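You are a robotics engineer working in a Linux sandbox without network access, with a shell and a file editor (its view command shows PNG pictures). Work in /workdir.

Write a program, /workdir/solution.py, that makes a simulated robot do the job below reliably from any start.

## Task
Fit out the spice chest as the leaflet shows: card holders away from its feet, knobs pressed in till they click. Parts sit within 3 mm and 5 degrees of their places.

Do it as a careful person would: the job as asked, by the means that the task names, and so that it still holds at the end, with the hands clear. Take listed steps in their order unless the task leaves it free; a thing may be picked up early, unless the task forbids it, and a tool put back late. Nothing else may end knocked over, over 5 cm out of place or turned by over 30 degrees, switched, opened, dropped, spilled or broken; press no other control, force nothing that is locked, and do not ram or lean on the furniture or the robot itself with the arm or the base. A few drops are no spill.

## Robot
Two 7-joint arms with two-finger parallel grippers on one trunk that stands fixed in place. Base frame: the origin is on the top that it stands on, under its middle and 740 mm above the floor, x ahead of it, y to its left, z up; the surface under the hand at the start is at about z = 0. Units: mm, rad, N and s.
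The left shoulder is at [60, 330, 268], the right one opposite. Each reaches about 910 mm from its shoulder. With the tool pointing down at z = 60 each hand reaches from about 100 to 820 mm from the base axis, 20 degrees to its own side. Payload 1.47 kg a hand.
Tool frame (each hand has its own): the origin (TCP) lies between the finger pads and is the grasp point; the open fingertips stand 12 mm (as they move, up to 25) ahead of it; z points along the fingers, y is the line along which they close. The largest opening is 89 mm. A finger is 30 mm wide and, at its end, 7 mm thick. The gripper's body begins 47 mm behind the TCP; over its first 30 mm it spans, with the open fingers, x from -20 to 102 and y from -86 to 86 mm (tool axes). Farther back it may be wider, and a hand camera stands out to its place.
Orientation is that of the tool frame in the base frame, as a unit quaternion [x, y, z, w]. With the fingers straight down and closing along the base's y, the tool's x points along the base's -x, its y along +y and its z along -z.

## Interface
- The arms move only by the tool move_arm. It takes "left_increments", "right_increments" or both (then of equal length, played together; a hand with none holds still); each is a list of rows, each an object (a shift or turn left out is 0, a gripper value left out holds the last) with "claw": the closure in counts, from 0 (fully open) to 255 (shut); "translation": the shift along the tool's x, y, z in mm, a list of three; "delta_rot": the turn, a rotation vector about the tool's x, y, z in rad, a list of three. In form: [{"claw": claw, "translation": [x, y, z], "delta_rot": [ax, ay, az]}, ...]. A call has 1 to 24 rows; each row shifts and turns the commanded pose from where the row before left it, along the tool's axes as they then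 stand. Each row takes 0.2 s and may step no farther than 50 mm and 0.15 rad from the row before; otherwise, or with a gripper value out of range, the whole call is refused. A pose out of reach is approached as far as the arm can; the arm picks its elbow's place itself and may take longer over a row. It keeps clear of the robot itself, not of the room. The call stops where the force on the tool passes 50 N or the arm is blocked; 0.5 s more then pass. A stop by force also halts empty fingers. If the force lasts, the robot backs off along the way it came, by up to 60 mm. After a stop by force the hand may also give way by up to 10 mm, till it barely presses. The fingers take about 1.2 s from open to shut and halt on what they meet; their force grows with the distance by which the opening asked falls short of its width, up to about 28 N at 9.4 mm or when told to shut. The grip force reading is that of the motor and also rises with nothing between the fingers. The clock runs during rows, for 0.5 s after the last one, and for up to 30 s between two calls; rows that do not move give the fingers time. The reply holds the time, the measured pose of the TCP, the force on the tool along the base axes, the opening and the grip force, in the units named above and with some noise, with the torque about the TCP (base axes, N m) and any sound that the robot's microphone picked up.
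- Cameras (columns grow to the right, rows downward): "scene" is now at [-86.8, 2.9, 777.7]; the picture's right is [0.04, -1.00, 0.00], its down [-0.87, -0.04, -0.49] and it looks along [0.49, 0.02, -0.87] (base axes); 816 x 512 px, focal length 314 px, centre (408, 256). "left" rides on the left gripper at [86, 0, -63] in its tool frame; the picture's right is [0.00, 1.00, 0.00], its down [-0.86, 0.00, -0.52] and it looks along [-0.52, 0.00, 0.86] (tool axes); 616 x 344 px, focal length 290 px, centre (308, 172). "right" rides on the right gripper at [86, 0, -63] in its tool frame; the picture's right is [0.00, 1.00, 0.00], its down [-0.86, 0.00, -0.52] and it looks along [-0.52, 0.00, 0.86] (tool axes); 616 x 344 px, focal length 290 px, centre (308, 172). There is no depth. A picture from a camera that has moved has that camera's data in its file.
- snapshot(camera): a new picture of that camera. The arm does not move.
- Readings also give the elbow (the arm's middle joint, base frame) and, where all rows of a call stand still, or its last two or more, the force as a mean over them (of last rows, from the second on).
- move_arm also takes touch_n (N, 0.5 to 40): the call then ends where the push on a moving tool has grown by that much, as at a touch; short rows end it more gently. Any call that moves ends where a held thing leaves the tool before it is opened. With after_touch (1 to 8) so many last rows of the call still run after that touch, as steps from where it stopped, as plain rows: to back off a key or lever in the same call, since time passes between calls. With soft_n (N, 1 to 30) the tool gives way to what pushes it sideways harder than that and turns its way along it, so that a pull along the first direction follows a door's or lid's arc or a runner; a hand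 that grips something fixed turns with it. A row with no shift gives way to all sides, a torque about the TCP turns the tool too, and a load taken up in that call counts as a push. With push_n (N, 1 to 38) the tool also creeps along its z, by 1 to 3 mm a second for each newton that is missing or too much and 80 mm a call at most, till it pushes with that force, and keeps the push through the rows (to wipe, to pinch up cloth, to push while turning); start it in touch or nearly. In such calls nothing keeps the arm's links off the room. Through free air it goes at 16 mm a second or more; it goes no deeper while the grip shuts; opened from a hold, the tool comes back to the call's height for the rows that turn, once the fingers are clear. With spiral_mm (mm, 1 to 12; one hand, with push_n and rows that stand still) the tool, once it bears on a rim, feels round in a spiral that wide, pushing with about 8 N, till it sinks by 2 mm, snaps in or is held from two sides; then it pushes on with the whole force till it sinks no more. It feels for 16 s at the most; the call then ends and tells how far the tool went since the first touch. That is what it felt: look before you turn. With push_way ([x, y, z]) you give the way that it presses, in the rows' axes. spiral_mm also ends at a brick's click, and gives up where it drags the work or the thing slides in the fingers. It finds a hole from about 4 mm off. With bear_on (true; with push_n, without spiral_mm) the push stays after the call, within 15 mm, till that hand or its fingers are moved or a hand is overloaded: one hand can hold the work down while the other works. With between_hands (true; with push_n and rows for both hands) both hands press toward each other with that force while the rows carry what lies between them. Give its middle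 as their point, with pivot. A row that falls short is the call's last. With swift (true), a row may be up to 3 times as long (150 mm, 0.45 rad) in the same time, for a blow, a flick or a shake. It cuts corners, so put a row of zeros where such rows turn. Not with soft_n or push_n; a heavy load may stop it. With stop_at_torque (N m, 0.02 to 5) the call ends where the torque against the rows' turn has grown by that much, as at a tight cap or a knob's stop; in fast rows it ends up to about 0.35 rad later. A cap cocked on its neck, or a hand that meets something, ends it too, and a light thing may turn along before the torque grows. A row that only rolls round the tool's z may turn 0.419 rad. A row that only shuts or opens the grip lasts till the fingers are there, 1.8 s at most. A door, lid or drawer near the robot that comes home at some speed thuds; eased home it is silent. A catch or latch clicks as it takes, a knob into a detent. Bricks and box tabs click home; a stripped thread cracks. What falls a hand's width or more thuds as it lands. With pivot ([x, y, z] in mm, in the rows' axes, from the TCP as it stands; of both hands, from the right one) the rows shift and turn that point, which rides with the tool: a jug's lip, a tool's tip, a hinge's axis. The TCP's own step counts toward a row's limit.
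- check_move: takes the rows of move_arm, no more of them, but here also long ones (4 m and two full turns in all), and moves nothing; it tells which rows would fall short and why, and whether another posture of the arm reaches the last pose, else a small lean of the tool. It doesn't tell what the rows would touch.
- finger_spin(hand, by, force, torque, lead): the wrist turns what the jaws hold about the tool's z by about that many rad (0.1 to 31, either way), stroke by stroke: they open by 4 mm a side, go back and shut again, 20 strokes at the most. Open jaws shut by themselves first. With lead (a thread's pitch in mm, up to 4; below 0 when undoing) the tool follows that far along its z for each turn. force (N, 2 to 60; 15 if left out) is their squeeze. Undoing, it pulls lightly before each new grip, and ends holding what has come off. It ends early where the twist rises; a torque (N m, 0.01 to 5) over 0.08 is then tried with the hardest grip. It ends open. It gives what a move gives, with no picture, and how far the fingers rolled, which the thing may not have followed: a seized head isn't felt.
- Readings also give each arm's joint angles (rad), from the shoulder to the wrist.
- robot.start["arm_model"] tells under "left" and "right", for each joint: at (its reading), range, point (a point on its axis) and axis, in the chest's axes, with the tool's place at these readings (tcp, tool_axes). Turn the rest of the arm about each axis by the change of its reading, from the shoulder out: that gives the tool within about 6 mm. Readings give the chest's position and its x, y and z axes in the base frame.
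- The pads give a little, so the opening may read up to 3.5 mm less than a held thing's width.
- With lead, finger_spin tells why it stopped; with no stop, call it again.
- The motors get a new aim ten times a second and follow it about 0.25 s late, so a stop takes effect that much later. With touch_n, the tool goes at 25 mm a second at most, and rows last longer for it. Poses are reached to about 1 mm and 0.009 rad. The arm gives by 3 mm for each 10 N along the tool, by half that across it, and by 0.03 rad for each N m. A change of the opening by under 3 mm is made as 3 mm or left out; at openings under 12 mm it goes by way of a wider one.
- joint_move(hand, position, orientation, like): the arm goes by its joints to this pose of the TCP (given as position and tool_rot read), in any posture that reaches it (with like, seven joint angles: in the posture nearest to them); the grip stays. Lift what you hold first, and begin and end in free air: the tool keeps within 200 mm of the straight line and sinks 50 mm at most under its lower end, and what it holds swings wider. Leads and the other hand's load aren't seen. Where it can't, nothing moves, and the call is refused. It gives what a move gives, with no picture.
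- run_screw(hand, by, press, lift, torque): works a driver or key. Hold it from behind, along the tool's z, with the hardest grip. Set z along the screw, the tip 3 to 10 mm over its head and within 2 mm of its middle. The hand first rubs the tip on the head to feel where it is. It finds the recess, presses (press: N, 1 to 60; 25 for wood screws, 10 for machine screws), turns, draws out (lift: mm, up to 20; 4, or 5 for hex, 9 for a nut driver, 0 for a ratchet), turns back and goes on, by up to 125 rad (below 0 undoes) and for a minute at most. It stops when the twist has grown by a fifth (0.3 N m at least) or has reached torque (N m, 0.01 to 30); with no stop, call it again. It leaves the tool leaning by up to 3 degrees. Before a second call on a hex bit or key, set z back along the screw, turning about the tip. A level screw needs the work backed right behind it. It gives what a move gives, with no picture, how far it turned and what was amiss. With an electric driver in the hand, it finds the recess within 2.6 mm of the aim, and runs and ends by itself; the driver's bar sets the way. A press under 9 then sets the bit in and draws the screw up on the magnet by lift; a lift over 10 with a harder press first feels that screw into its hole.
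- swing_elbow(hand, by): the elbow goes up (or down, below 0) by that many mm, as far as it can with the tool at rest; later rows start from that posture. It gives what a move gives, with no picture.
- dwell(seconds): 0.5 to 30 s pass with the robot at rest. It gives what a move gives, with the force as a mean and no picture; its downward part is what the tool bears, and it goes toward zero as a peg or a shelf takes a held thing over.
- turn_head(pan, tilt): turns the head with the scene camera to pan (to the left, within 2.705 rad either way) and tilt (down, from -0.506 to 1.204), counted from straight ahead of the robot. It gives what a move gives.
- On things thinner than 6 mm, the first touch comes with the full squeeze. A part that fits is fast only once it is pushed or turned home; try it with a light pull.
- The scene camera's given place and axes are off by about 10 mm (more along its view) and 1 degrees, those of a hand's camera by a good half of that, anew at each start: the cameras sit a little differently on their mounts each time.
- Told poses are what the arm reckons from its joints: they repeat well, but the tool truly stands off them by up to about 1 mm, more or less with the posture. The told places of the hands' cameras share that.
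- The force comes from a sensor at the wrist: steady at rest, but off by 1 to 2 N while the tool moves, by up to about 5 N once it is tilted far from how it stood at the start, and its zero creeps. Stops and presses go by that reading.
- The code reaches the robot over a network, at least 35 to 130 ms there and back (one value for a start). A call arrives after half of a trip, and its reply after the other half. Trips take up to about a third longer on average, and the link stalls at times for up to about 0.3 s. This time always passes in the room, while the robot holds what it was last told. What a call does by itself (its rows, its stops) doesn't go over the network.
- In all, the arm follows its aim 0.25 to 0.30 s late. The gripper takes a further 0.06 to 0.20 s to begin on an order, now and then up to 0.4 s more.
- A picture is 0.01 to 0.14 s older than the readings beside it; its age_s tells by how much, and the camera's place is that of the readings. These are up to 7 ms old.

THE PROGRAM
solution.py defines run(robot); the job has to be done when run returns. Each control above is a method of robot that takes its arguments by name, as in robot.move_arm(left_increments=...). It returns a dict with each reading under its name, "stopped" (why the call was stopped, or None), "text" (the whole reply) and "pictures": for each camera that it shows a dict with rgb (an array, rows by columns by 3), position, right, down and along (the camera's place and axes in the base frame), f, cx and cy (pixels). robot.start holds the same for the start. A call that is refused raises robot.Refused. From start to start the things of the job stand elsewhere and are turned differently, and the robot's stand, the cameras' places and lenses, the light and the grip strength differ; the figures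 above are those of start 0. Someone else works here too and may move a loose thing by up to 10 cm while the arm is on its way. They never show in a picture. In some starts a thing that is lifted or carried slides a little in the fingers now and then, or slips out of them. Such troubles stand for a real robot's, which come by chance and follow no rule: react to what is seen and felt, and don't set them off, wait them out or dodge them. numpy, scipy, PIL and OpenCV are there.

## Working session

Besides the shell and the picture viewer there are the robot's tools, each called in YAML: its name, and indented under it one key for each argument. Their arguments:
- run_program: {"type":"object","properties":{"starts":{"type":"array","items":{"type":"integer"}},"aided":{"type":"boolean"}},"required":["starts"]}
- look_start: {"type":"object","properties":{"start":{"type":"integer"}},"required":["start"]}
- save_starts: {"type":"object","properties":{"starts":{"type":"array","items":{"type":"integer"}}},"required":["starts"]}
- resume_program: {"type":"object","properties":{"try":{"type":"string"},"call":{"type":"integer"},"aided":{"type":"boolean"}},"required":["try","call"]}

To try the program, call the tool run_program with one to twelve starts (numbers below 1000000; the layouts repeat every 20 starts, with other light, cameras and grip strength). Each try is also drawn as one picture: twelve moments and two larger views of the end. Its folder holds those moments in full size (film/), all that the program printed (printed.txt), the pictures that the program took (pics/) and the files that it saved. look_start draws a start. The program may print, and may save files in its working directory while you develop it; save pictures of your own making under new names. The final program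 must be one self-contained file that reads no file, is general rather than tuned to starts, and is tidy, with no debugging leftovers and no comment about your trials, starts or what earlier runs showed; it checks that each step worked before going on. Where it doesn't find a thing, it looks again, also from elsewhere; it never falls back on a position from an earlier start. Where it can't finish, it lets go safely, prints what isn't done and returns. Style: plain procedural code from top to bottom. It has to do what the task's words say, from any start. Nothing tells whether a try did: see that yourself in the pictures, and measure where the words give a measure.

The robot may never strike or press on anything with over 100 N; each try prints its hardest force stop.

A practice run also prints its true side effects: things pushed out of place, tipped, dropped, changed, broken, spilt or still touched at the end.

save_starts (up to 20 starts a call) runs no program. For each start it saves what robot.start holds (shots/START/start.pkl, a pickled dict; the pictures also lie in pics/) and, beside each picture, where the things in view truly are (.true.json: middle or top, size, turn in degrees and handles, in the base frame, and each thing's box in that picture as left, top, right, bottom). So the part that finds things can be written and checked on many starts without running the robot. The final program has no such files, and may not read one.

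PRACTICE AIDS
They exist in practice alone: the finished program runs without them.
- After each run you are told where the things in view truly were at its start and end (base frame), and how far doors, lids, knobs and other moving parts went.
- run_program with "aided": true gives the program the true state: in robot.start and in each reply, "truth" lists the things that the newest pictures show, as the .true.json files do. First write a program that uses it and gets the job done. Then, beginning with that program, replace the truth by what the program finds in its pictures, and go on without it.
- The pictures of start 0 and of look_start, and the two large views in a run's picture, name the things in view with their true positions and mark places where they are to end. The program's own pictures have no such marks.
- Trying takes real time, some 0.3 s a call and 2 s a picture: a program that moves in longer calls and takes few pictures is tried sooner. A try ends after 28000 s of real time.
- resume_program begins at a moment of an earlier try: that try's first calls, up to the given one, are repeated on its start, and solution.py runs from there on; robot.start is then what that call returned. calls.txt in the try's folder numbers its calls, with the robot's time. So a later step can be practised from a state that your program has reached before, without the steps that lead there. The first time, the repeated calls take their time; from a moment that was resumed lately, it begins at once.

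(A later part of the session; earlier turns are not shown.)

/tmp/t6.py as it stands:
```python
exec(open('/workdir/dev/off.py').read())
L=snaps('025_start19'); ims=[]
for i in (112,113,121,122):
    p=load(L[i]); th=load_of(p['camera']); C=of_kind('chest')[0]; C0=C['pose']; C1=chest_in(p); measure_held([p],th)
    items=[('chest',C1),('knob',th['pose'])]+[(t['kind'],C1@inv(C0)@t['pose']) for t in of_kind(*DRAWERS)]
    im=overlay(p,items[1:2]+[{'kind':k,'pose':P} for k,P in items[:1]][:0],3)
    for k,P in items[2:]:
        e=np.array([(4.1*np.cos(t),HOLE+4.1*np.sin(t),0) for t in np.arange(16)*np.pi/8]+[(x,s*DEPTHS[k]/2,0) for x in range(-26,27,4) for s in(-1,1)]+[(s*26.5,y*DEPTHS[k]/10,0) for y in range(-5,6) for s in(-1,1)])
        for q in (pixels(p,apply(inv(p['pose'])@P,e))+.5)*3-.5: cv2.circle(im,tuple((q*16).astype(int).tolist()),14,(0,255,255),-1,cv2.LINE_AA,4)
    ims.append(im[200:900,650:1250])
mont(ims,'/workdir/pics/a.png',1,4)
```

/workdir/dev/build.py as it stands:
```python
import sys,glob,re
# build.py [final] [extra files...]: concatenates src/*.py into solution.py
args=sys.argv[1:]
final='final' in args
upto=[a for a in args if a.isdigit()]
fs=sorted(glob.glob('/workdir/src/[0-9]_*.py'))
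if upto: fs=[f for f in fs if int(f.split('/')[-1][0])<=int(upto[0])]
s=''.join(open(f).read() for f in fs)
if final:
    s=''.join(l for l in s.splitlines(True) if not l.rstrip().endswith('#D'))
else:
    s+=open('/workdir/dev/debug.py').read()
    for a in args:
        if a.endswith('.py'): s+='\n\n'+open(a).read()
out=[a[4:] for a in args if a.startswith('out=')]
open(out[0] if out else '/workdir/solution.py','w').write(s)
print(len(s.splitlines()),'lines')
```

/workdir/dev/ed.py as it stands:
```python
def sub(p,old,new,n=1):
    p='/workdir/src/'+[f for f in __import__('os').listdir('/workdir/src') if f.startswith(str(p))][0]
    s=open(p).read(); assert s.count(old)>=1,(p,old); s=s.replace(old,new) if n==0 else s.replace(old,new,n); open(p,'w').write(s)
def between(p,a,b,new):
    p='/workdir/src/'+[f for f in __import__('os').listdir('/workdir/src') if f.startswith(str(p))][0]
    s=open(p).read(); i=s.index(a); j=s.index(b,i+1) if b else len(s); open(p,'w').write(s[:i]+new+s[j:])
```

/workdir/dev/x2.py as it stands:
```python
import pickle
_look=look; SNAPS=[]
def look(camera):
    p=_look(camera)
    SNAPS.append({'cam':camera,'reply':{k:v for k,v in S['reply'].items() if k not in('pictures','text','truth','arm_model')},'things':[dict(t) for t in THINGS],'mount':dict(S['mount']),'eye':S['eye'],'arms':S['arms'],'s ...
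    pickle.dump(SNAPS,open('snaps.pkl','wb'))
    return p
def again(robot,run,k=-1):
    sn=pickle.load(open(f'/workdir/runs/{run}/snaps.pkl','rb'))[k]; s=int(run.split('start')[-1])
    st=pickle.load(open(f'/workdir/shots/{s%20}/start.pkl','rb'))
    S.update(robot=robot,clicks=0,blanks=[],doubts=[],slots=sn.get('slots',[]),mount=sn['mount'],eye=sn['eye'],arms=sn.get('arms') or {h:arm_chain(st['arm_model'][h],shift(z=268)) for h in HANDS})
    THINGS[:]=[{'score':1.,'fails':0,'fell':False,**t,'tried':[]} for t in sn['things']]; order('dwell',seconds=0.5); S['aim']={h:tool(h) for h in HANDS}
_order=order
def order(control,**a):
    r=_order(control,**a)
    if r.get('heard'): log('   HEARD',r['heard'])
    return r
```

resume_program:
  try: "033_start53"
  call: 97

```text
start 53: the program ran to its end; ended at 302 s after 57 calls; force stops 0; side effects: none; picture: runs/034_start53/film.png
truly, at the start (base frame, mm): long divider middle [714.0, 297.0, 43.0], turned -135.0 degrees; short divider middle [622.0, 389.0, 43.0], turned -135.0 degrees; short divider middle [668.0, 343.0, 43.0], turned -135.0 degrees; deep drawer middle [301.0, 79.0, 37.0], turned -131.0 degrees; deep drawer middle [247.0, 18.0, 37.0], turned -136.0 degrees; deep drawer middle [120.0, 7.0, 37.0], turned -127.0 degrees; shallow drawer middle [236.0, 207.0, 37.0], turned -46.0 degrees; shallow drawer middle [302.0, -52.0, 37.0], turned -135.0 degrees; shallow drawer middle [374.0, -275.0, 37.0], turned -54.0 degrees; turned knob middle [213.0, -140.0, 8.0], turned -40.0 degrees; turned knob middle [465.0, -173.0, 8.0], turned -108.0 degrees; turned knob middle [417.0, -31.0, 8.0], turned -144.0 degrees; turned knob middle [344.0, -20.0, 8.0], turned -39.0 degrees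; turned knob middle [277.0, -103.0, 8.0], turned -45.0 degrees; turned knob middle [366.0, 43.0, 8.0], turned -49.0 degrees; spice chest middle [451.0, 185.0, 42.0], turned -135.0 degrees
truly, at the end (base frame, mm): long divider middle [458.0, 178.0, 42.0], turned -135.0 degrees; short divider middle [474.0, 205.0, 42.0], turned -45.0 degrees; short divider middle [668.0, 343.0, 43.0], turned -135.0 degrees; deep drawer middle [301.0, 79.0, 37.0], turned -131.0 degrees; deep drawer middle [247.0, 18.0, 37.0], turned -136.0 degrees; deep drawer middle [120.0, 7.0, 37.0], turned -127.0 degrees; shallow drawer middle [236.0, 207.0, 37.0], turned -46.0 degrees; shallow drawer middle [302.0, -52.0, 37.0], turned -135.0 degrees; shallow drawer middle [374.0, -275.0, 37.0], turned -54.0 degrees; turned knob middle [213.0, -140.0, 8.0], turned -40.0 degrees; turned knob middle [465.0, -173.0, 8.0], turned -108.0 degrees; turned knob middle [417.0, -31.0, 8.0], turned -144.0 degrees; turned knob middle [344.0, -20.0, 8.0], turned -39.0 degrees; turned knob middle [277.0, -103.0, 8.0], turned -45.0 degrees; turned knob middle [366.0, 43.0, 8.0], turned -49.0 degrees; spice chest middle [451.0, 185.0, 42.0], turned -135.0 degrees
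```

```bash
cd /workdir; cat runs/034_start53/log.txt runs/034_start53/printed.txt
```

```text
 204.1 resuming (0.09999999999999432, '033_start53')
 212.0    changes [array([440., 375.,   0.]), array([635., 360.,   0.])]
 216.4 inspect short divider -> short divider 0.45 [440.54 356.66  74.  ] [0. 0. 1.] -91
 220.5 inspect short divider -> short divider 0.90 [400.06 360.76   2.8 ] [-0. -1.  0.] 135
 230.7 PLAN short divider left False 15.35 [400.06 360.76   2.8 ] [-0. -1.  0.] -> lean 0 width 74.00
 238.7    before grip short divider 0.86 0.83 [0.24 0.44 0.72] 0.04
 244.5    gripped 74.50 [-0.54 -0.19  0.42]
 246.0    hand over 4.04 3.78 38.38 3.25 [400.45 -51.02 319.78] [-0.01 -0.74 -0.68] [-0.48  0.6  -0.65]
 259.1    held short divider 0.78 0.73 [0.18 0.11 0.3 ] [ 0.11  0.1  -0.05]
 264.7    gripped 6.10 [ 0.54  0.09 -0.29] (np.float64(0.543645923364856), np.float64(0.27899760008492597))
 275.3    chest 0.87 [ 0.39 -0.31 -0.21] [-0.07 -0.1   0.05]
 277.6    chest 0.74 [ 0.23 -0.27  0.04] [-0.02 -0.07  0.12]
 279.7    held short divider 0.83 0.79 [ 0.29 -0.23  0.69] [ 0.07 -0.09  0.11]
 279.7    room 11.04 short 28.41
 287.8    peck 0 at -1.05 [ 0.7 -0.1 -0.3] False
 287.8    seated [ 0.7 -0.1 -0.3] 6.10 short 28.41
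 297.0    touch -0.78 True
 297.8    press [-0.08  0.41 -0.78] [-0.48  0.58  2.94]
 298.6    press [ 0.22  0.71 -0.78] [-0.88 -2.42  6.94]
 302.0 DONE short divider
```

View /workdir/runs/034_start53/film.png

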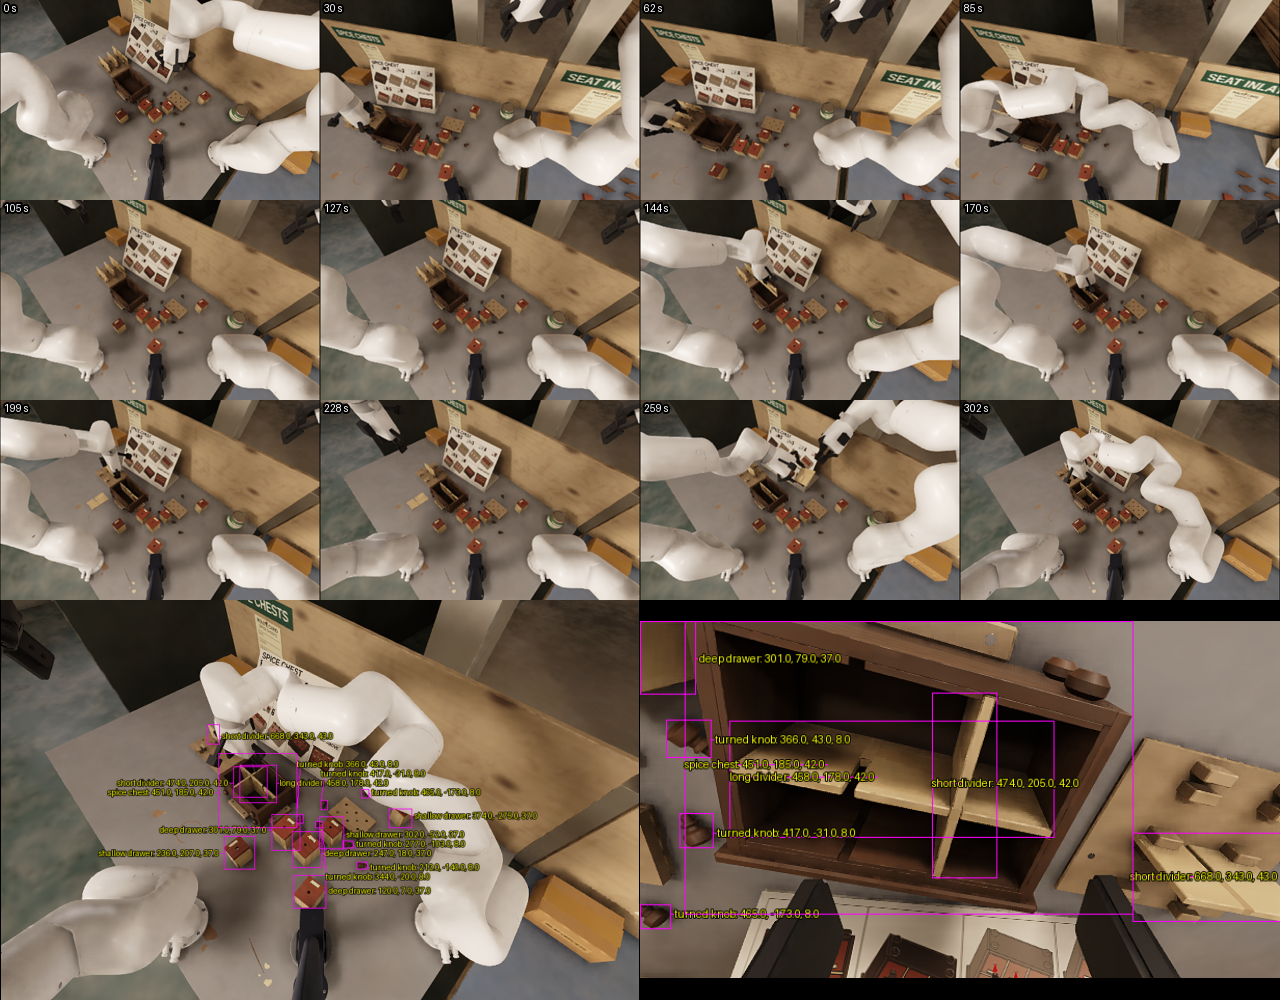

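resume_program:
  try: "033_start40"
  call: 57

```text
start 40: the program ran to its end; ended at 215 s after 44 calls; force stops 0; side effects: none; picture: runs/035_start40/film.png
truly, at the start (base frame, mm): long divider middle [714.0, 297.0, 43.0], turned -135.0 degrees; short divider middle [622.0, 389.0, 43.0], turned -135.0 degrees; short divider middle [668.0, 343.0, 43.0], turned -135.0 degrees; deep drawer middle [295.0, 290.0, 37.0], turned -136.0 degrees; deep drawer middle [195.0, 184.0, 37.0], turned -120.0 degrees; deep drawer middle [129.0, 52.0, 37.0], turned -106.0 degrees; shallow drawer middle [310.0, -199.0, 37.0], turned -149.0 degrees; shallow drawer middle [294.0, 68.0, 37.0], turned 0.0 degrees; shallow drawer middle [433.0, -13.0, 37.0], turned 65.0 degrees; turned knob middle [541.0, 90.0, 8.0], turned 148.0 degrees; turned knob middle [356.0, -253.0, 8.0], turned -22.0 degrees; turned knob middle [180.0, -125.0, 8.0], turned 42.0 degrees; turned knob middle [465.0, 59.0, 8.0], turned 165.0 degrees; turned knob middle [423.0, -172.0, 8.0], turned -123.0 degrees; turned knob middle [380.0, 33.0, 8.0], turned 55.0 degrees; leaflet middle [712.0, 33.0, 133.0], turned -138.0 degrees
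truly, at the end (base frame, mm): long divider middle [459.0, 179.0, 42.0], turned 45.0 degrees; short divider middle [622.0, 389.0, 43.0], turned -135.0 degrees; short divider middle [668.0, 343.0, 43.0], turned -135.0 degrees; deep drawer middle [295.0, 290.0, 37.0], turned -136.0 degrees; deep drawer middle [195.0, 184.0, 37.0], turned -120.0 degrees; deep drawer middle [129.0, 52.0, 37.0], turned -106.0 degrees; shallow drawer middle [310.0, -199.0, 37.0], turned -149.0 degrees; shallow drawer middle [294.0, 68.0, 37.0], turned 0.0 degrees; shallow drawer middle [433.0, -13.0, 37.0], turned 65.0 degrees; turned knob middle [541.0, 90.0, 8.0], turned 148.0 degrees; turned knob middle [356.0, -253.0, 8.0], turned -22.0 degrees; turned knob middle [180.0, -125.0, 8.0], turned 42.0 degrees; turned knob middle [465.0, 59.0, 8.0], turned 165.0 degrees; turned knob middle [423.0, -172.0, 8.0], turned -123.0 degrees; turned knob middle [380.0, 33.0, 8.0], turned 55.0 degrees; spice chest middle [451.0, 185.0, 42.0], turned -135.0 degrees
```

resume_program:
  try: "033_start41"
  call: 58

```text
start 41: the program ran to its end; ended at 276 s after 76 calls; force stops 0; side effects: none; picture: runs/036_start41/film.png
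truly, at the start (base frame, mm): long divider middle [714.0, 297.0, 43.0], turned -135.0 degrees; short divider middle [622.0, 389.0, 43.0], turned -135.0 degrees; short divider middle [668.0, 343.0, 43.0], turned -135.0 degrees; deep drawer middle [127.0, -109.0, 37.0], turned -43.0 degrees; deep drawer middle [241.0, 14.0, 37.0], turned 21.0 degrees; deep drawer middle [237.0, -280.0, 37.0], turned -150.0 degrees; shallow drawer middle [333.0, 49.0, 37.0], turned 177.0 degrees; shallow drawer middle [305.0, -40.0, 37.0], turned -132.0 degrees; shallow drawer middle [257.0, 206.0, 37.0], turned -143.0 degrees; turned knob middle [466.0, -12.0, 8.0], turned 2.0 degrees; turned knob middle [403.0, -205.0, 8.0], turned -87.0 degrees; turned knob middle [388.0, -240.0, 8.0], turned 65.0 degrees; turned knob middle [283.0, -111.0, 8.0], turned 160.0 degrees; turned knob middle [473.0, 21.0, 8.0], turned -91.0 degrees; turned knob middle [308.0, -206.0, 8.0], turned -44.0 degrees; spice chest middle [451.0, 185.0, 42.0], turned -135.0 degrees
truly, at the end (base frame, mm): long divider middle [458.0, 178.0, 42.0], turned -135.0 degrees; short divider middle [622.0, 389.0, 43.0], turned -135.0 degrees; short divider middle [666.0, 345.0, 43.0], turned -135.0 degrees; deep drawer middle [127.0, -109.0, 37.0], turned -43.0 degrees; deep drawer middle [241.0, 14.0, 37.0], turned 21.0 degrees; deep drawer middle [237.0, -280.0, 37.0], turned -150.0 degrees; shallow drawer middle [333.0, 49.0, 37.0], turned 177.0 degrees; shallow drawer middle [305.0, -40.0, 37.0], turned -132.0 degrees; shallow drawer middle [257.0, 206.0, 37.0], turned -143.0 degrees; turned knob middle [466.0, -12.0, 8.0], turned 2.0 degrees; turned knob middle [403.0, -205.0, 8.0], turned -87.0 degrees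; turned knob middle [388.0, -240.0, 8.0], turned 65.0 degrees; turned knob middle [283.0, -111.0, 8.0], turned 160.0 degrees; turned knob middle [473.0, 21.0, 8.0], turned -91.0 degrees; turned knob middle [308.0, -206.0, 8.0], turned -44.0 degrees; spice chest middle [451.0, 185.0, 42.0], turned -135.0 degrees
Trying again: the long divider cannot change hands.
```

resume_program:
  try: "033_start44"
  call: 128

```text
start 44: the program ran to its end; ended at 353 s after 55 calls; force stops 0; side effects: none; picture: runs/037_start44/film.png
truly, at the start (base frame, mm): long divider middle [714.0, 297.0, 43.0], turned -135.0 degrees; short divider middle [622.0, 389.0, 43.0], turned -135.0 degrees; short divider middle [668.0, 343.0, 43.0], turned -135.0 degrees; deep drawer middle [236.0, 37.0, 37.0], turned 92.0 degrees; deep drawer middle [407.0, -255.0, 37.0], turned 117.0 degrees; deep drawer middle [153.0, -132.0, 37.0], turned 50.0 degrees; shallow drawer middle [393.0, 6.0, 37.0], turned -113.0 degrees; shallow drawer middle [321.0, 76.0, 37.0], turned -42.0 degrees; shallow drawer middle [267.0, 261.0, 37.0], turned -58.0 degrees; turned knob middle [317.0, -251.0, 8.0], turned 27.0 degrees; turned knob middle [192.0, -19.0, 8.0], turned 52.0 degrees; turned knob middle [478.0, -145.0, 8.0], turned -121.0 degrees; turned knob middle [268.0, -179.0, 8.0], turned -29.0 degrees; turned knob middle [290.0, -126.0, 8.0], turned -57.0 degrees; turned knob middle [237.0, -63.0, 8.0], turned 121.0 degrees; spice chest middle [451.0, 185.0, 42.0], turned -135.0 degrees
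truly, at the end (base frame, mm): long divider middle [458.0, 178.0, 42.0], turned -135.0 degrees; short divider middle [474.0, 205.0, 42.0], turned -45.0 degrees; short divider middle [432.0, 163.0, 42.0], turned -45.0 degrees; deep drawer middle [236.0, 37.0, 37.0], turned 92.0 degrees; deep drawer middle [407.0, -255.0, 37.0], turned 117.0 degrees; deep drawer middle [153.0, -132.0, 37.0], turned 50.0 degrees; shallow drawer middle [393.0, 6.0, 37.0], turned -113.0 degrees; shallow drawer middle [321.0, 76.0, 37.0], turned -42.0 degrees; shallow drawer middle [267.0, 261.0, 37.0], turned -58.0 degrees; turned knob middle [317.0, -251.0, 8.0], turned 27.0 degrees; turned knob middle [192.0, -19.0, 8.0], turned 52.0 degrees; turned knob middle [478.0, -145.0, 8.0], turned -121.0 degrees; turned knob middle [268.0, -179.0, 8.0], turned -29.0 degrees; turned knob middle [290.0, -126.0, 8.0], turned -57.0 degrees; turned knob middle [237.0, -63.0, 8.0], turned 121.0 degrees; spice chest middle [451.0, 185.0, 42.0], turned -135.0 degrees
```

resume_program:
  try: "033_start48"
  call: 57

```text
start 48: the program ran to its end; ended at 238 s after 49 calls; force stops 0; side effects: none; picture: runs/038_start48/film.png
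truly, at the start (base frame, mm): long divider middle [679.0, 332.0, 43.0], turned -135.0 degrees; short divider middle [587.0, 424.0, 43.0], turned -135.0 degrees; short divider middle [633.0, 378.0, 43.0], turned -135.0 degrees; deep drawer middle [208.0, 240.0, 37.0], turned 85.0 degrees; deep drawer middle [188.0, 30.0, 37.0], turned -27.0 degrees; deep drawer middle [108.0, -135.0, 37.0], turned -150.0 degrees; shallow drawer middle [466.0, 43.0, 37.0], turned 47.0 degrees; shallow drawer middle [295.0, 55.0, 37.0], turned 71.0 degrees; shallow drawer middle [125.0, 95.0, 37.0], turned 146.0 degrees; turned knob middle [367.0, -162.0, 8.0], turned -87.0 degrees; turned knob middle [236.0, -75.0, 8.0], turned -85.0 degrees; turned knob middle [419.0, -162.0, 9.0], turned 71.0 degrees; turned knob middle [386.0, -199.0, 8.0], turned -137.0 degrees; turned knob middle [334.0, -219.0, 8.0], turned -156.0 degrees; turned knob middle [261.0, -191.0, 8.0], turned -105.0 degrees; spice chest middle [416.0, 221.0, 42.0], turned -135.0 degrees
truly, at the end (base frame, mm): long divider middle [422.0, 213.0, 42.0], turned -135.0 degrees; short divider middle [587.0, 424.0, 43.0], turned -135.0 degrees; short divider middle [633.0, 378.0, 43.0], turned -135.0 degrees; deep drawer middle [208.0, 240.0, 37.0], turned 85.0 degrees; deep drawer middle [188.0, 30.0, 37.0], turned -27.0 degrees; deep drawer middle [108.0, -135.0, 37.0], turned -150.0 degrees; shallow drawer middle [466.0, 43.0, 37.0], turned 47.0 degrees; shallow drawer middle [295.0, 55.0, 37.0], turned 71.0 degrees; shallow drawer middle [125.0, 95.0, 37.0], turned 146.0 degrees; turned knob middle [367.0, -162.0, 8.0], turned -87.0 degrees; turned knob middle [236.0, -75.0, 8.0], turned -85.0 degrees; turned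 knob middle [419.0, -162.0, 9.0], turned 71.0 degrees; turned knob middle [386.0, -199.0, 8.0], turned -137.0 degrees; turned knob middle [334.0, -219.0, 8.0], turned -156.0 degrees; turned knob middle [261.0, -191.0, 8.0], turned -105.0 degrees; spice chest middle [416.0, 221.0, 42.0], turned -135.0 degrees
```

resume_program:
  try: "033_start49"
  call: 92

```text
start 49: the program ran to its end; ended at 287 s after 56 calls; force stops 0; side effects: none; picture: runs/039_start49/film.png
truly, at the start (base frame, mm): long divider middle [643.0, 297.0, 43.0], turned -135.0 degrees; short divider middle [552.0, 389.0, 43.0], turned -135.0 degrees; short divider middle [598.0, 343.0, 43.0], turned -135.0 degrees; deep drawer middle [209.0, 236.0, 37.0], turned -77.0 degrees; deep drawer middle [182.0, 116.0, 37.0], turned 5.0 degrees; deep drawer middle [110.0, -206.0, 37.0], turned -45.0 degrees; shallow drawer middle [498.0, 121.0, 37.0], turned -31.0 degrees; shallow drawer middle [120.0, -2.0, 37.0], turned 17.0 degrees; shallow drawer middle [407.0, -293.0, 37.0], turned 156.0 degrees; turned knob middle [292.0, 0.0, 8.0], turned -136.0 degrees; turned knob middle [331.0, 52.0, 8.0], turned 176.0 degrees; turned knob middle [84.0, -101.0, 8.0], turned -164.0 degrees; turned knob middle [172.0, -45.0, 8.0], turned -16.0 degrees; turned knob middle [338.0, -170.0, 8.0], turned -172.0 degrees; turned knob middle [447.0, 80.0, 8.0], turned 37.0 degrees; leaflet middle [629.0, 21.0, 133.0], turned -136.0 degrees
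truly, at the end (base frame, mm): long divider middle [387.0, 178.0, 42.0], turned -135.0 degrees; short divider middle [403.0, 205.0, 42.0], turned -45.0 degrees; short divider middle [598.0, 343.0, 43.0], turned -135.0 degrees; deep drawer middle [209.0, 236.0, 37.0], turned -77.0 degrees; deep drawer middle [182.0, 116.0, 37.0], turned 5.0 degrees; deep drawer middle [110.0, -206.0, 37.0], turned -45.0 degrees; shallow drawer middle [498.0, 121.0, 37.0], turned -31.0 degrees; shallow drawer middle [120.0, -2.0, 37.0], turned 17.0 degrees; shallow drawer middle [407.0, -293.0, 37.0], turned 156.0 degrees; turned knob middle [292.0, 0.0, 8.0], turned -136.0 degrees; turned knob middle [331.0, 52.0, 8.0], turned 176.0 degrees; turned knob middle [84.0, -101.0, 8.0], turned -164.0 degrees; turned knob middle [172.0, -45.0, 8.0], turned -16.0 degrees; turned knob middle [338.0, -170.0, 8.0], turned -172.0 degrees; turned knob middle [447.0, 80.0, 8.0], turned 37.0 degrees; spice chest middle [380.0, 185.0, 42.0], turned -135.0 degrees
```

resume_program:
  try: "033_start50"
  call: 66

```text
start 50: the program ran to its end; ended at 360 s after 92 calls; force stops 0; side effects: none; picture: runs/040_start50/film.png
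truly, at the start (base frame, mm): long divider middle [135.0, 145.0, 43.0], turned 0.0 degrees; short divider middle [135.0, 15.0, 43.0], turned 0.0 degrees; short divider middle [135.0, 80.0, 43.0], turned 0.0 degrees; deep drawer middle [497.0, -134.0, 37.0], turned 77.0 degrees; deep drawer middle [689.0, -83.0, 37.0], turned -22.0 degrees; deep drawer middle [791.0, -50.0, 37.0], turned -18.0 degrees; shallow drawer middle [765.0, 320.0, 37.0], turned 17.0 degrees; shallow drawer middle [725.0, 102.0, 37.0], turned -107.0 degrees; shallow drawer middle [815.0, 96.0, 37.0], turned -87.0 degrees; turned knob middle [668.0, 113.0, 8.0], turned 142.0 degrees; turned knob middle [672.0, 256.0, 8.0], turned 57.0 degrees; turned knob middle [356.0, 153.0, 8.0], turned 175.0 degrees; turned knob middle [614.0, 5.0, 8.0], turned 18.0 degrees; turned knob middle [589.0, 155.0, 8.0], turned 104.0 degrees; leaflet middle [360.0, 316.0, 133.0], turned 0.0 degrees; spice chest middle [400.0, 38.0, 42.0], turned 0.0 degrees
truly, at the end (base frame, mm): long divider middle [400.0, 48.0, 42.0], turned 180.0 degrees; short divider middle [135.0, 15.0, 43.0], turned 0.0 degrees; short divider middle [135.0, 78.0, 43.0], turned 0.0 degrees; deep drawer middle [497.0, -134.0, 37.0], turned 77.0 degrees; deep drawer middle [689.0, -83.0, 37.0], turned -22.0 degrees; deep drawer middle [791.0, -50.0, 37.0], turned -18.0 degrees; shallow drawer middle [765.0, 320.0, 37.0], turned 17.0 degrees; shallow drawer middle [725.0, 102.0, 37.0], turned -107.0 degrees; turned knob middle [668.0, 113.0, 8.0], turned 142.0 degrees; turned knob middle [643.0, 313.0, 8.0], turned 70.0 degrees; turned knob middle [672.0, 256.0, 8.0], turned 57.0 degrees; turned knob middle [356.0, 153.0, 8.0],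 turned 175.0 degrees; turned knob middle [614.0, 5.0, 8.0], turned 18.0 degrees; turned knob middle [589.0, 155.0, 8.0], turned 104.0 degrees; spice chest middle [400.0, 38.0, 42.0], turned 0.0 degrees; leaflet middle [360.0, 316.0, 133.0], turned 0.0 degrees
Trying again: the fingers did not get hold of the long divider.
Trying again: the fingers did not get hold of the long divider.
```

resume_program:
  try: "033_start52"
  call: 58

```text
start 52: the program ran to its end; ended at 251 s after 64 calls; force stops 0; side effects: none; picture: runs/041_start52/film.png
truly, at the start (base frame, mm): long divider middle [714.0, 297.0, 43.0], turned -135.0 degrees; short divider middle [622.0, 389.0, 43.0], turned -135.0 degrees; short divider middle [668.0, 343.0, 43.0], turned -135.0 degrees; deep drawer middle [302.0, 99.0, 37.0], turned -127.0 degrees; deep drawer middle [502.0, 43.0, 37.0], turned -145.0 degrees; deep drawer middle [390.0, -224.0, 37.0], turned -61.0 degrees; shallow drawer middle [268.0, 287.0, 37.0], turned -170.0 degrees; shallow drawer middle [101.0, -98.0, 37.0], turned -21.0 degrees; shallow drawer middle [313.0, -20.0, 37.0], turned -131.0 degrees; turned knob middle [424.0, 34.0, 8.0], turned 53.0 degrees; turned knob middle [299.0, -199.0, 8.0], turned 166.0 degrees; turned knob middle [189.0, 55.0, 8.0], turned 127.0 degrees; turned knob middle [177.0, -20.0, 8.0], turned -98.0 degrees; turned knob middle [359.0, 39.0, 8.0], turned -101.0 degrees; turned knob middle [233.0, 117.0, 8.0], turned 10.0 degrees; spice chest middle [451.0, 185.0, 42.0], turned -135.0 degrees
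truly, at the end (base frame, mm): long divider middle [458.0, 178.0, 42.0], turned 45.0 degrees; short divider middle [622.0, 389.0, 43.0], turned -135.0 degrees; short divider middle [668.0, 343.0, 43.0], turned -135.0 degrees; deep drawer middle [302.0, 99.0, 37.0], turned -127.0 degrees; deep drawer middle [502.0, 43.0, 37.0], turned -145.0 degrees; deep drawer middle [390.0, -224.0, 37.0], turned -61.0 degrees; shallow drawer middle [268.0, 287.0, 37.0], turned -170.0 degrees; shallow drawer middle [101.0, -98.0, 37.0], turned -21.0 degrees; shallow drawer middle [313.0, -20.0, 37.0], turned -131.0 degrees; turned knob middle [424.0, 34.0, 8.0], turned 53.0 degrees; turned knob middle [299.0, -199.0, 8.0], turned 166.0 degrees; turned knob middle [189.0, 55.0, 8.0], turned 127.0 degrees; turned knob middle [177.0, -20.0, 8.0], turned -98.0 degrees; turned knob middle [359.0, 39.0, 8.0], turned -101.0 degrees; turned knob middle [233.0, 117.0, 8.0], turned 10.0 degrees; spice chest middle [451.0, 185.0, 42.0], turned -135.0 degrees
```

resume_program:
  try: "033_start55"
  call: 57

```text
start 55: the program ran to its end; ended at 242 s after 58 calls; force stops 0; side effects: none; picture: runs/042_start55/film.png
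truly, at the start (base frame, mm): long divider middle [714.0, 297.0, 43.0], turned -135.0 degrees; short divider middle [622.0, 389.0, 43.0], turned -135.0 degrees; short divider middle [668.0, 343.0, 43.0], turned -135.0 degrees; deep drawer middle [322.0, 77.0, 37.0], turned -141.0 degrees; deep drawer middle [264.0, -43.0, 37.0], turned 33.0 degrees; deep drawer middle [154.0, 215.0, 37.0], turned -96.0 degrees; shallow drawer middle [358.0, 9.0, 37.0], turned -139.0 degrees; shallow drawer middle [509.0, -149.0, 37.0], turned 70.0 degrees; shallow drawer middle [326.0, -258.0, 37.0], turned -145.0 degrees; turned knob middle [441.0, 21.0, 8.0], turned -64.0 degrees; turned knob middle [161.0, -160.0, 8.0], turned -69.0 degrees; turned knob middle [221.0, -99.0, 8.0], turned 28.0 degrees; turned knob middle [218.0, -172.0, 8.0], turned -73.0 degrees; turned knob middle [307.0, -186.0, 8.0], turned -87.0 degrees; turned knob middle [462.0, -21.0, 8.0], turned -56.0 degrees; spice chest middle [451.0, 185.0, 42.0], turned -135.0 degrees
truly, at the end (base frame, mm): long divider middle [458.0, 178.0, 42.0], turned -135.0 degrees; short divider middle [622.0, 389.0, 43.0], turned -135.0 degrees; short divider middle [668.0, 343.0, 43.0], turned -135.0 degrees; deep drawer middle [322.0, 77.0, 37.0], turned -141.0 degrees; deep drawer middle [264.0, -43.0, 37.0], turned 33.0 degrees; deep drawer middle [154.0, 215.0, 37.0], turned -96.0 degrees; shallow drawer middle [358.0, 9.0, 37.0], turned -139.0 degrees; shallow drawer middle [509.0, -149.0, 37.0], turned 70.0 degrees; shallow drawer middle [326.0, -258.0, 37.0], turned -145.0 degrees; turned knob middle [441.0, 21.0, 8.0], turned -64.0 degrees; turned knob middle [161.0, -160.0, 8.0], turned -69.0 degrees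; turned knob middle [221.0, -99.0, 8.0], turned 28.0 degrees; turned knob middle [218.0, -172.0, 8.0], turned -73.0 degrees; turned knob middle [307.0, -186.0, 8.0], turned -87.0 degrees; turned knob middle [462.0, -21.0, 8.0], turned -56.0 degrees; spice chest middle [451.0, 185.0, 42.0], turned -135.0 degrees
solution.py:813: RuntimeWarning: Mean of empty slice.
  total *= np.sqrt(np.where(shows, match, 0.4).mean(1).clip(0))
  ret = um.true_divide(
solution.py:814: RuntimeWarning: Mean of empty slice.
  shown += 0.5 * shows.mean(1)
```

```bash
cd /workdir; for r in 035_start40 036_start41 037_start44 038_start48 039_start49 040_start50 041_start52 042_start55; do echo == $r; grep -v -e "   chest" -e "   press" -e resuming -e "   touch" -e seated runs/$r/log.txt | cut -c1-170; done
```

```text
== 035_start40
 151.0    changes [array([687.5, 277.5,   0. ]), array([732.5, 120. ,   0. ])]
 156.3 inspect long divider -> long divider 0.87 [655.85 271.18  80.  ] [-0.  0.  1.] 44
 162.4 PLAN long divider left True 0.25 [655.85 271.18  80.  ] [-0.  0.  1.] -> [458.2  178.42  80.  ] [ 0. -0.  1.] lean 0 width 6.00
 170.7    before grip long divider 0.96 0.97 [0.38 0.5  0.16] 0.08
 176.1    gripped 6.00 [ 0.34 -0.09  0.1 ]
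 192.3    held long divider 0.77 0.80 [-1.08  0.08  0.04] [ 0.12  0.27 -0.17]
 192.3    room 33.57 short 0.00
 201.4    peck 0 at -0.25 [-0.9  0.5  3.4] False
 215.4 DONE long divider
== 036_start41
 148.3    changes [array([687.5, 277.5,   0. ])]
 152.9 inspect long divider -> long divider 0.61 [637.44 294.43  80.  ] [ 0. -0.  1.] 54
 157.3 inspect long divider -> long divider 0.77 [639.64 306.67  75.93] [-0.02  0.37  0.93] -136
 171.3 PLAN long divider left False 19.90 [639.64 306.67  75.93] [-0.02  0.37  0.93] -> lean 22 width 6.00
 179.5    before grip long divider 0.64 0.49 [6.18 5.37 0.08] 0.01
 185.3    gripped 6.00 [-0.08  0.16 -0.07]
 187.5    hand over inf inf -11.34 5.25 [547.32  63.02 259.88] [ 0.19 -0.4  -0.89] [ 0.22  0.36 -0.91]
 187.5 TROUBLE the long divider cannot change hands
 197.9    peck 0 at -0.38 [ 0.2  0.  -0.5] False
 200.6    put down at 1.72
 217.9 inspect long divider -> long divider 0.86 [706.31 288.91  80.  ] [0. 0. 1.] -135
 217.9 PLAN long divider left True 0.25 [706.31 288.91  80.  ] [0. 0. 1.] -> [457.93 178.8   80.  ] [ 0. -0.  1.] lean 0 width 6.00
 224.7    before grip long divider 0.89 0.91 [ 0.76  0.22 -0.01] 0.06
 230.4    gripped 6.00 [0.03 0.37 0.12]
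 243.5    held long divider 0.82 0.89 [-4.74  0.34 -0.44] [0.15 0.06 0.12]
 243.5    room 31.54 short 0.00
 246.7    peck 0 at 72.27 [0.2 0.5 0.1] True
 249.6    peck 1 at 72.67 [ 0.4  0.5 -0.4] True
 252.3    peck 2 at 73.47 [0.4 0.9 0.3] True
 261.3    peck 3 at 0.07 [0.3 0.3 0.1] False
 276.0 DONE long divider
== 037_start44
 258.9    changes [array([612.5, 337.5,   0. ]), array([702.5, 330. ,   0. ])]
 264.9 inspect short divider -> short divider 0.56 [588.17 302.12  80.  ] [-0. -0.  1.] 178
 269.1 inspect short divider -> short divider 0.85 [540.95 310.74  24.38] [-0.05  1.    0.  ] -105
 283.2 PLAN short divider left False 15.16 [540.95 310.74  24.38] [-0.05  1.    0.  ] -> lean 3 width 74.00
 291.9    before grip short divider 0.86 0.82 [ 0.2  -0.09  0.23] 0.05
 297.9    gripped 74.50 [-0.14 -0.38 -0.26]
 299.3    hand over 4.01 3.76 35.44 2.50 [386.57 207.24 280.07] [ 0.06 -0.75 -0.66] [-0.14  0.65 -0.75]
 311.1    held short divider 0.81 0.80 [ 0.95  0.01 -0.08] [-0.27  0.03 -0.07]
 316.6    gripped 6.00 [0.11 0.32 0.17] (np.float64(0.6189360127621539), np.float64(0.15145830895861684))
 331.7    held short divider 0.81 0.78 [ 0.54  0.29 -0.16] [ 0.16 -0.15 -0.16]
 331.7    room 4.37 short 24.84
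 338.5    peck 0 at -0.34 [-0.2  0.1  0. ] False
 352.6 DONE short divider
== 038_start48
 147.9    changes [array([695., 120.,   0.]), array([642.5, 315. ,   0. ]), array([695. , 352.5,   0. ])]
 153.3 inspect long divider -> long divider 0.44 [668.06 103.79  74.  ] [ 0. -0.  1.] 23
 158.2 inspect long divider -> long divider 0.43 [654.89 134.6   74.  ] [0. 0. 1.] -139
 168.0 inspect long divider -> long divider 0.70 [588.44 318.79  80.  ] [0. 0. 1.] -146
 172.3 inspect long divider -> long divider 0.77 [584.15 303.08 118.12] [0.55 0.03 0.83] -135
 186.8 PLAN long divider left True 0.25 [584.15 303.08 118.12] [0.55 0.03 0.83] -> [422.31 213.53  80.  ] [-0. -0.  1.] lean 33 width 6.00
 195.6    before grip long divider 0.90 0.92 [-0.83  0.38 -0.12] 0.08
 200.9    gripped 6.00 [ 0.22 -0.17  0.21]
 214.5    held long divider 0.74 0.75 [-1.22 -0.18 -0.36] [ 0.14 -0.07 -0.14]
 214.5    room 32.50 short 0.00
 224.1    peck 0 at -0.32 [-0.2  0.   3. ] False
 238.2 DONE long divider
== 039_start49
 195.2    changes [array([582.5, 382.5,   0. ]), array([485., 375.,   0.])]
 199.5 inspect short divider -> short divider 0.69 [558.55 371.03  80.  ] [ 0. -0.  1.] -132
 203.7 inspect short divider -> short divider 0.90 [464.07 415.64   3.25] [-0.    0.94 -0.34] -133
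 215.5 PLAN short divider left False 15.35 [464.07 415.64   3.25] [-0.    0.94 -0.34] -> lean 20 width 74.00
 223.2    before grip short divider 0.96 1.00 [ 0.22 -0.02 -0.01] 0.05
 229.5    gripped 74.50 [-0.64 -0.18  0.72]
 230.9    hand over 4.02 3.77 35.44 2.50 [486.99 -24.54 312.21] [ 0.1  -0.86 -0.5 ] [ 0.24  0.51 -0.83]
 241.8    held short divider 0.69 0.81 [-1.32 -0.01  1.97] [ 0.33  2.77 -0.04]
 247.3    gripped 6.00 [-0.37  1.96 -0.41] (np.float64(0.7069703346785724), np.float64(0.2594036750618768))
 265.9    held short divider 0.85 0.76 [ 0.3  -0.1   0.29] [-0.08  0.15  0.14]
 265.9    room 4.36 short 24.65
 273.0    peck 0 at -1.03 [-0.1 -0.3  1. ] False
 286.6 DONE short divider
== 040_start50
 163.3    changes [array([200., 135.,   0.]), array([342.5, 270. ,   0. ]), array([350. , 112.5,   0. ]), array([ 80., 150.,   0.])]
 168.7 inspect long divider -> long divider 0.46 [216.4  148.71  80.  ] [0. 0. 1.] -180
 173.4 inspect long divider -> long divider 0.68 [178.41  89.66  80.49] [0.59 0.08 0.8 ] -2
 184.1 inspect long divider -> long divider 0.68 [178.41  89.66  80.49] [0.59 0.08 0.8 ] -2
 200.8 PLAN long divider right False 12.13 [178.41  89.66  80.49] [0.59 0.08 0.8 ] -> lean 54 width 6.00
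 210.7    before grip long divider 0.83 1.00 [-0.69  1.   -0.03] 0.40
 213.8 TROUBLE the fingers did not get hold of the long divider
 227.5 inspect long divider -> long divider 0.61 [196.66  76.22  80.  ] [0. 0. 1.] -1
 231.0 inspect long divider -> long divider 0.65 [180.63  89.7   91.78] [-0.58  0.01  0.82] -178
 244.0 inspect long divider -> long divider 0.67 [220.51  95.94  22.61] [ 0.58 -0.17 -0.8 ] -2
 244.0 PLAN long divider left False 12.12 [220.51  95.94  22.61] [ 0.58 -0.17 -0.8 ] -> lean 55 width 6.00
 267.4    before grip long divider 0.80 0.81 [ 0.59  0.09 -0.02] 0.76
 270.6 TROUBLE the fingers did not get hold of the long divider
 284.2 inspect long divider -> long divider 0.64 [180.13  80.12  80.  ] [-0.  0.  1.] 4
 287.6 inspect long divider -> long divider 0.67 [181.26  87.97  90.44] [-0.58 -0.05  0.81] -179
 299.6 inspect long divider -> long divider 0.75 [229.62  79.56 117.37] [-0.59 -0.18  0.79] 178
 299.6 PLAN long divider right True 1.10 [229.62  79.56 117.37] [-0.59 -0.18  0.79] -> [399.57  47.49  80.  ] [-0. -0.  1.] lean 24 width 6.00
 319.0    before grip long divider 0.94 0.92 [-0.37  0.53 -0.06] 0.09
 324.1    gripped 6.10 [0.39 0.02 0.63]
 337.2    held long divider 0.81 0.77 [ 0.56 -0.48 -0.15] [-0.2   0.57  0.19]
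 337.2    room 31.32 short 0.00
 346.6    peck 0 at -0.48 [ 1.8 -0.7  3.4] False
 360.0 DONE long divider
== 041_start52
 150.8 inspect long divider -> long divider 0.55 [446.56 183.86  74.  ] [-0.  0.  1.] 84
 160.4 inspect long divider -> long divider 0.81 [442.22 253.03  55.25] [-0.53  0.85 -0.01] -135
 160.4 PLAN long divider left False 12.88 [442.22 253.03  55.25] [-0.53  0.85 -0.01] -> lean 59 width 6.00
 182.4    before grip long divider 0.66 0.48 [-1.23  3.75  0.37] 0.96
 188.0    gripped 6.00 [0.95 0.57 0.78]
 189.5    hand over 0.38 0.13 40.00 0.00 [378.2  -56.86 306.81] [ 0.19 -0.42 -0.89] [-0.54  0.53 -0.66]
 201.2    held long divider 0.78 0.68 [-0.05 -0.14 -1.36] [ 0.01 -0.09 -0.11]
 207.2    gripped 6.00 [ 0.51 -0.18 -0.26] (np.float64(0.4244579918122201), np.float64(0.35079435062831205))
 225.6    held long divider 0.89 0.83 [ 4.7  -0.45  3.21] [0.09 0.76 0.08]
 225.6    room 32.45 short 0.00
 235.1    peck 0 at -0.52 [0.5 1.8 0. ] False
 251.4 DONE long divider
== 042_start55
 141.2    changes [array([687.5, 240. ,   0. ]), array([830. , 217.5,   0. ])]
 145.8 inspect long divider -> long divider 0.76 [634.96 251.19  80.  ] [0. 0. 1.] -136
 150.8 inspect long divider -> long divider 0.89 [662.47 180.19  16.73] [ 0.16  0.99 -0.01] 44
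 163.3 PLAN long divider left False 14.49 [662.47 180.19  16.73] [ 0.16  0.99 -0.01] -> lean 34 width 74.00
 170.5    before grip long divider 0.65 0.50 [-0.1  -0.71  0.08] 0.15
 176.6    gripped 74.30 [-0.32  0.27  0.11]
 178.0    hand over 6.36 6.10 19.10 0.75 [490.51  75.77 257.3 ] [ 0.51 -0.73 -0.45] [-0.1   0.36 -0.93]
 194.2    held long divider 0.66 0.60 [-0.48 -0.09  0.21] [ 0.09 -0.02 -0.14]
 200.3    gripped 6.10 [ 0.95 -0.42 -0.95] (np.float64(0.1456749008167072), np.float64(0.1912868090821079))
 217.3    held long divider 0.85 0.91 [ 0.03 -0.34  0.46] [ 0.14 -0.18  0.01]
 217.3    room 32.50 short 0.00
 226.6    peck 0 at -0.65 [2.2 0.6 1.2] False
 241.6 DONE long divider
```

```bash
cd /workdir; cat > /tmp/e.py <<'E'
exec(open('/workdir/dev/ed.py').read())
sub(4,"""        total *= np.sqrt(np.where(shows, match, 0.4).mean(1).clip(0))
        shown += 0.5 * shows.mean(1)
""","""        total *= np.sqrt(np.where(shows, match, 0.4).sum(1).clip(0) / max(len(part), 1))
        shown += 0.5 * shows.sum(1) / max(len(part), 1)
""")
E
python3 /tmp/e.py; (timeout 550 python3 dev/dry.py 0 2 3 6 8 10 > /tmp/d1.txt 2>&1 &  timeout 550 python3 dev/dry.py 11 13 15 16 17 19 > /tmp/d2.txt 2>&1; wait); cat /tmp/d1.txt /tmp/d2.txt | cut -c1-200; python3 dev/build.py dev/x2.py
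```

```text
0 -135 34s 516 calls {'rt': 4, 2: 100, 3: 12, 4: 1} lL0 sL0 sL0 dL2 dR1 dR1 sL0 sL0 sR0 kR*4 kR1 kR*4 kR1 kL1 kR*8 kR1 kL1 kR*4 kR1 {'knob shown 0.22': 1, 'knob shown 0.00': 1}
2 0 42s 604 calls {'rt': 5, 2: 119, 3: 13} lR1 sR0 sR0 dL0 dL0 dL*5 dL0 sL1 sR*5 sL0 sL*5 sL0 kL*4 kL1 kR1 kL*4 kL1 kR*4 kL1 kL*5 kL1 kL*8 kR1 {'knob shown 0.01': 1}
3 0 34s 531 calls {'rt': 4, 2: 106, 3: 10} lR1 sR0 sR0 dL0 dL*4 dL0 dL*6 dL0 sR0 sL1 sL1 kR1 kL*5 kL1 kL*8 kL1 kL1 kR*4 kR1 kR5 {'knob shown 0.00': 1, 'block shown 0.24': 1}
6 -90 37s 589 calls {'rt': 5, 2: 109, 3: 22} lL3 sL4 sL4 dL3 dR*5 dR0 dL*5 dR0 sL2 sR0 sR0 kR0 kL*10 kL1 kL*7 kL1 kR1 kL*4 kL1 kL1 {'knob shown 0.00': 3}
8 -135 36s 557 calls {'rt': 4, 2: 105, 3: 16} lL0 sL0 sL0 dL3 dR0 dL*5 dR0 sL0 sL0 sR1 kL*4 kR1 kL*4 kR1 kR*4 kR1 kL1 kL*4 kR1 kL*4 kR1 {'block shown 0.29': 1, 'knob shown 0.03': 1}
10 0 35s 551 calls {'rt': 4, 2: 113, 3: 9} lR1 sR0 sR0 dL0 dR0 dR*5 dL0 sL*7 sR0 sL1 sL*5 sL0 kL2 kL*7 kL1 kR*8 kR1 kL*4 kL1 kL*7 kR1 {'knob shown 0.00': 1, 'unknown knob': 1}
11 0 43s 584 calls {'rt': 5, 3: 15, 2: 111} lR1 sR0 sR0 dL0 dL1 dR*4 dL0 sR0 sL*5 sL0 sL0 kL*7 kL1 kL*5 kL1 kL*7 kL1 kL*5 kL1 kL*5 kL1 kR1 {'knob shown 0.00': 1}
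13 -135 26s 445 calls {'rt': 4, 2: 88, 3: 13} lL0 sL0 sL0 dL0 dL0 dR1 sL2 sL0 sL0 kR2 kR2 kL1 kR1 kR1 kR1 {'knob shown 0.00': 1}
15 -135 26s 459 calls {'rt': 4, 2: 91, 3: 13} lL0 sL0 sL0 dL0 dR0 dL*5 dR0 sL0 sR0 sL0 kR1 kL2 kL1 kR4 kR3 kR1 {'knob shown 0.00': 1}
16 0 34s 531 calls {'rt': 4, 2: 100, 3: 15} lR1 sR0 sR0 dR0 dL*5 dL0 dR0 sL0 sL0 sL0 kL*5 kL1 kL1 kL*8 kL1 kR*4 kL1 kL*7 kR1 kL1 {'block shown 0.14': 1}
17 0 36s 551 calls {'rt': 4, 2: 109, 3: 12} lR1 sR0 sR0 dR0 dL0 dL*5 dL0 sL0 sL*6 sL0 sL0 kL*4 kL1 kL*5 kL1 kR*4 kR1 kL1 kL*5 kL1 kL2 {'knob shown 0.00': 2}
19 -135 33s 544 calls {'rt': 4, 2: 105, 3: 15} lL0 sL0 sL0 dR*5 dL1 dL0 dR2 sL0 sL0 sL0 kR*4 kR1 kL*4 kR1 kR4 kR*4 kR1 kR*5 kR1 kR4 {'knob shown 0.00': 4, 'knob shown 0.11': 1}
2034 lines
```

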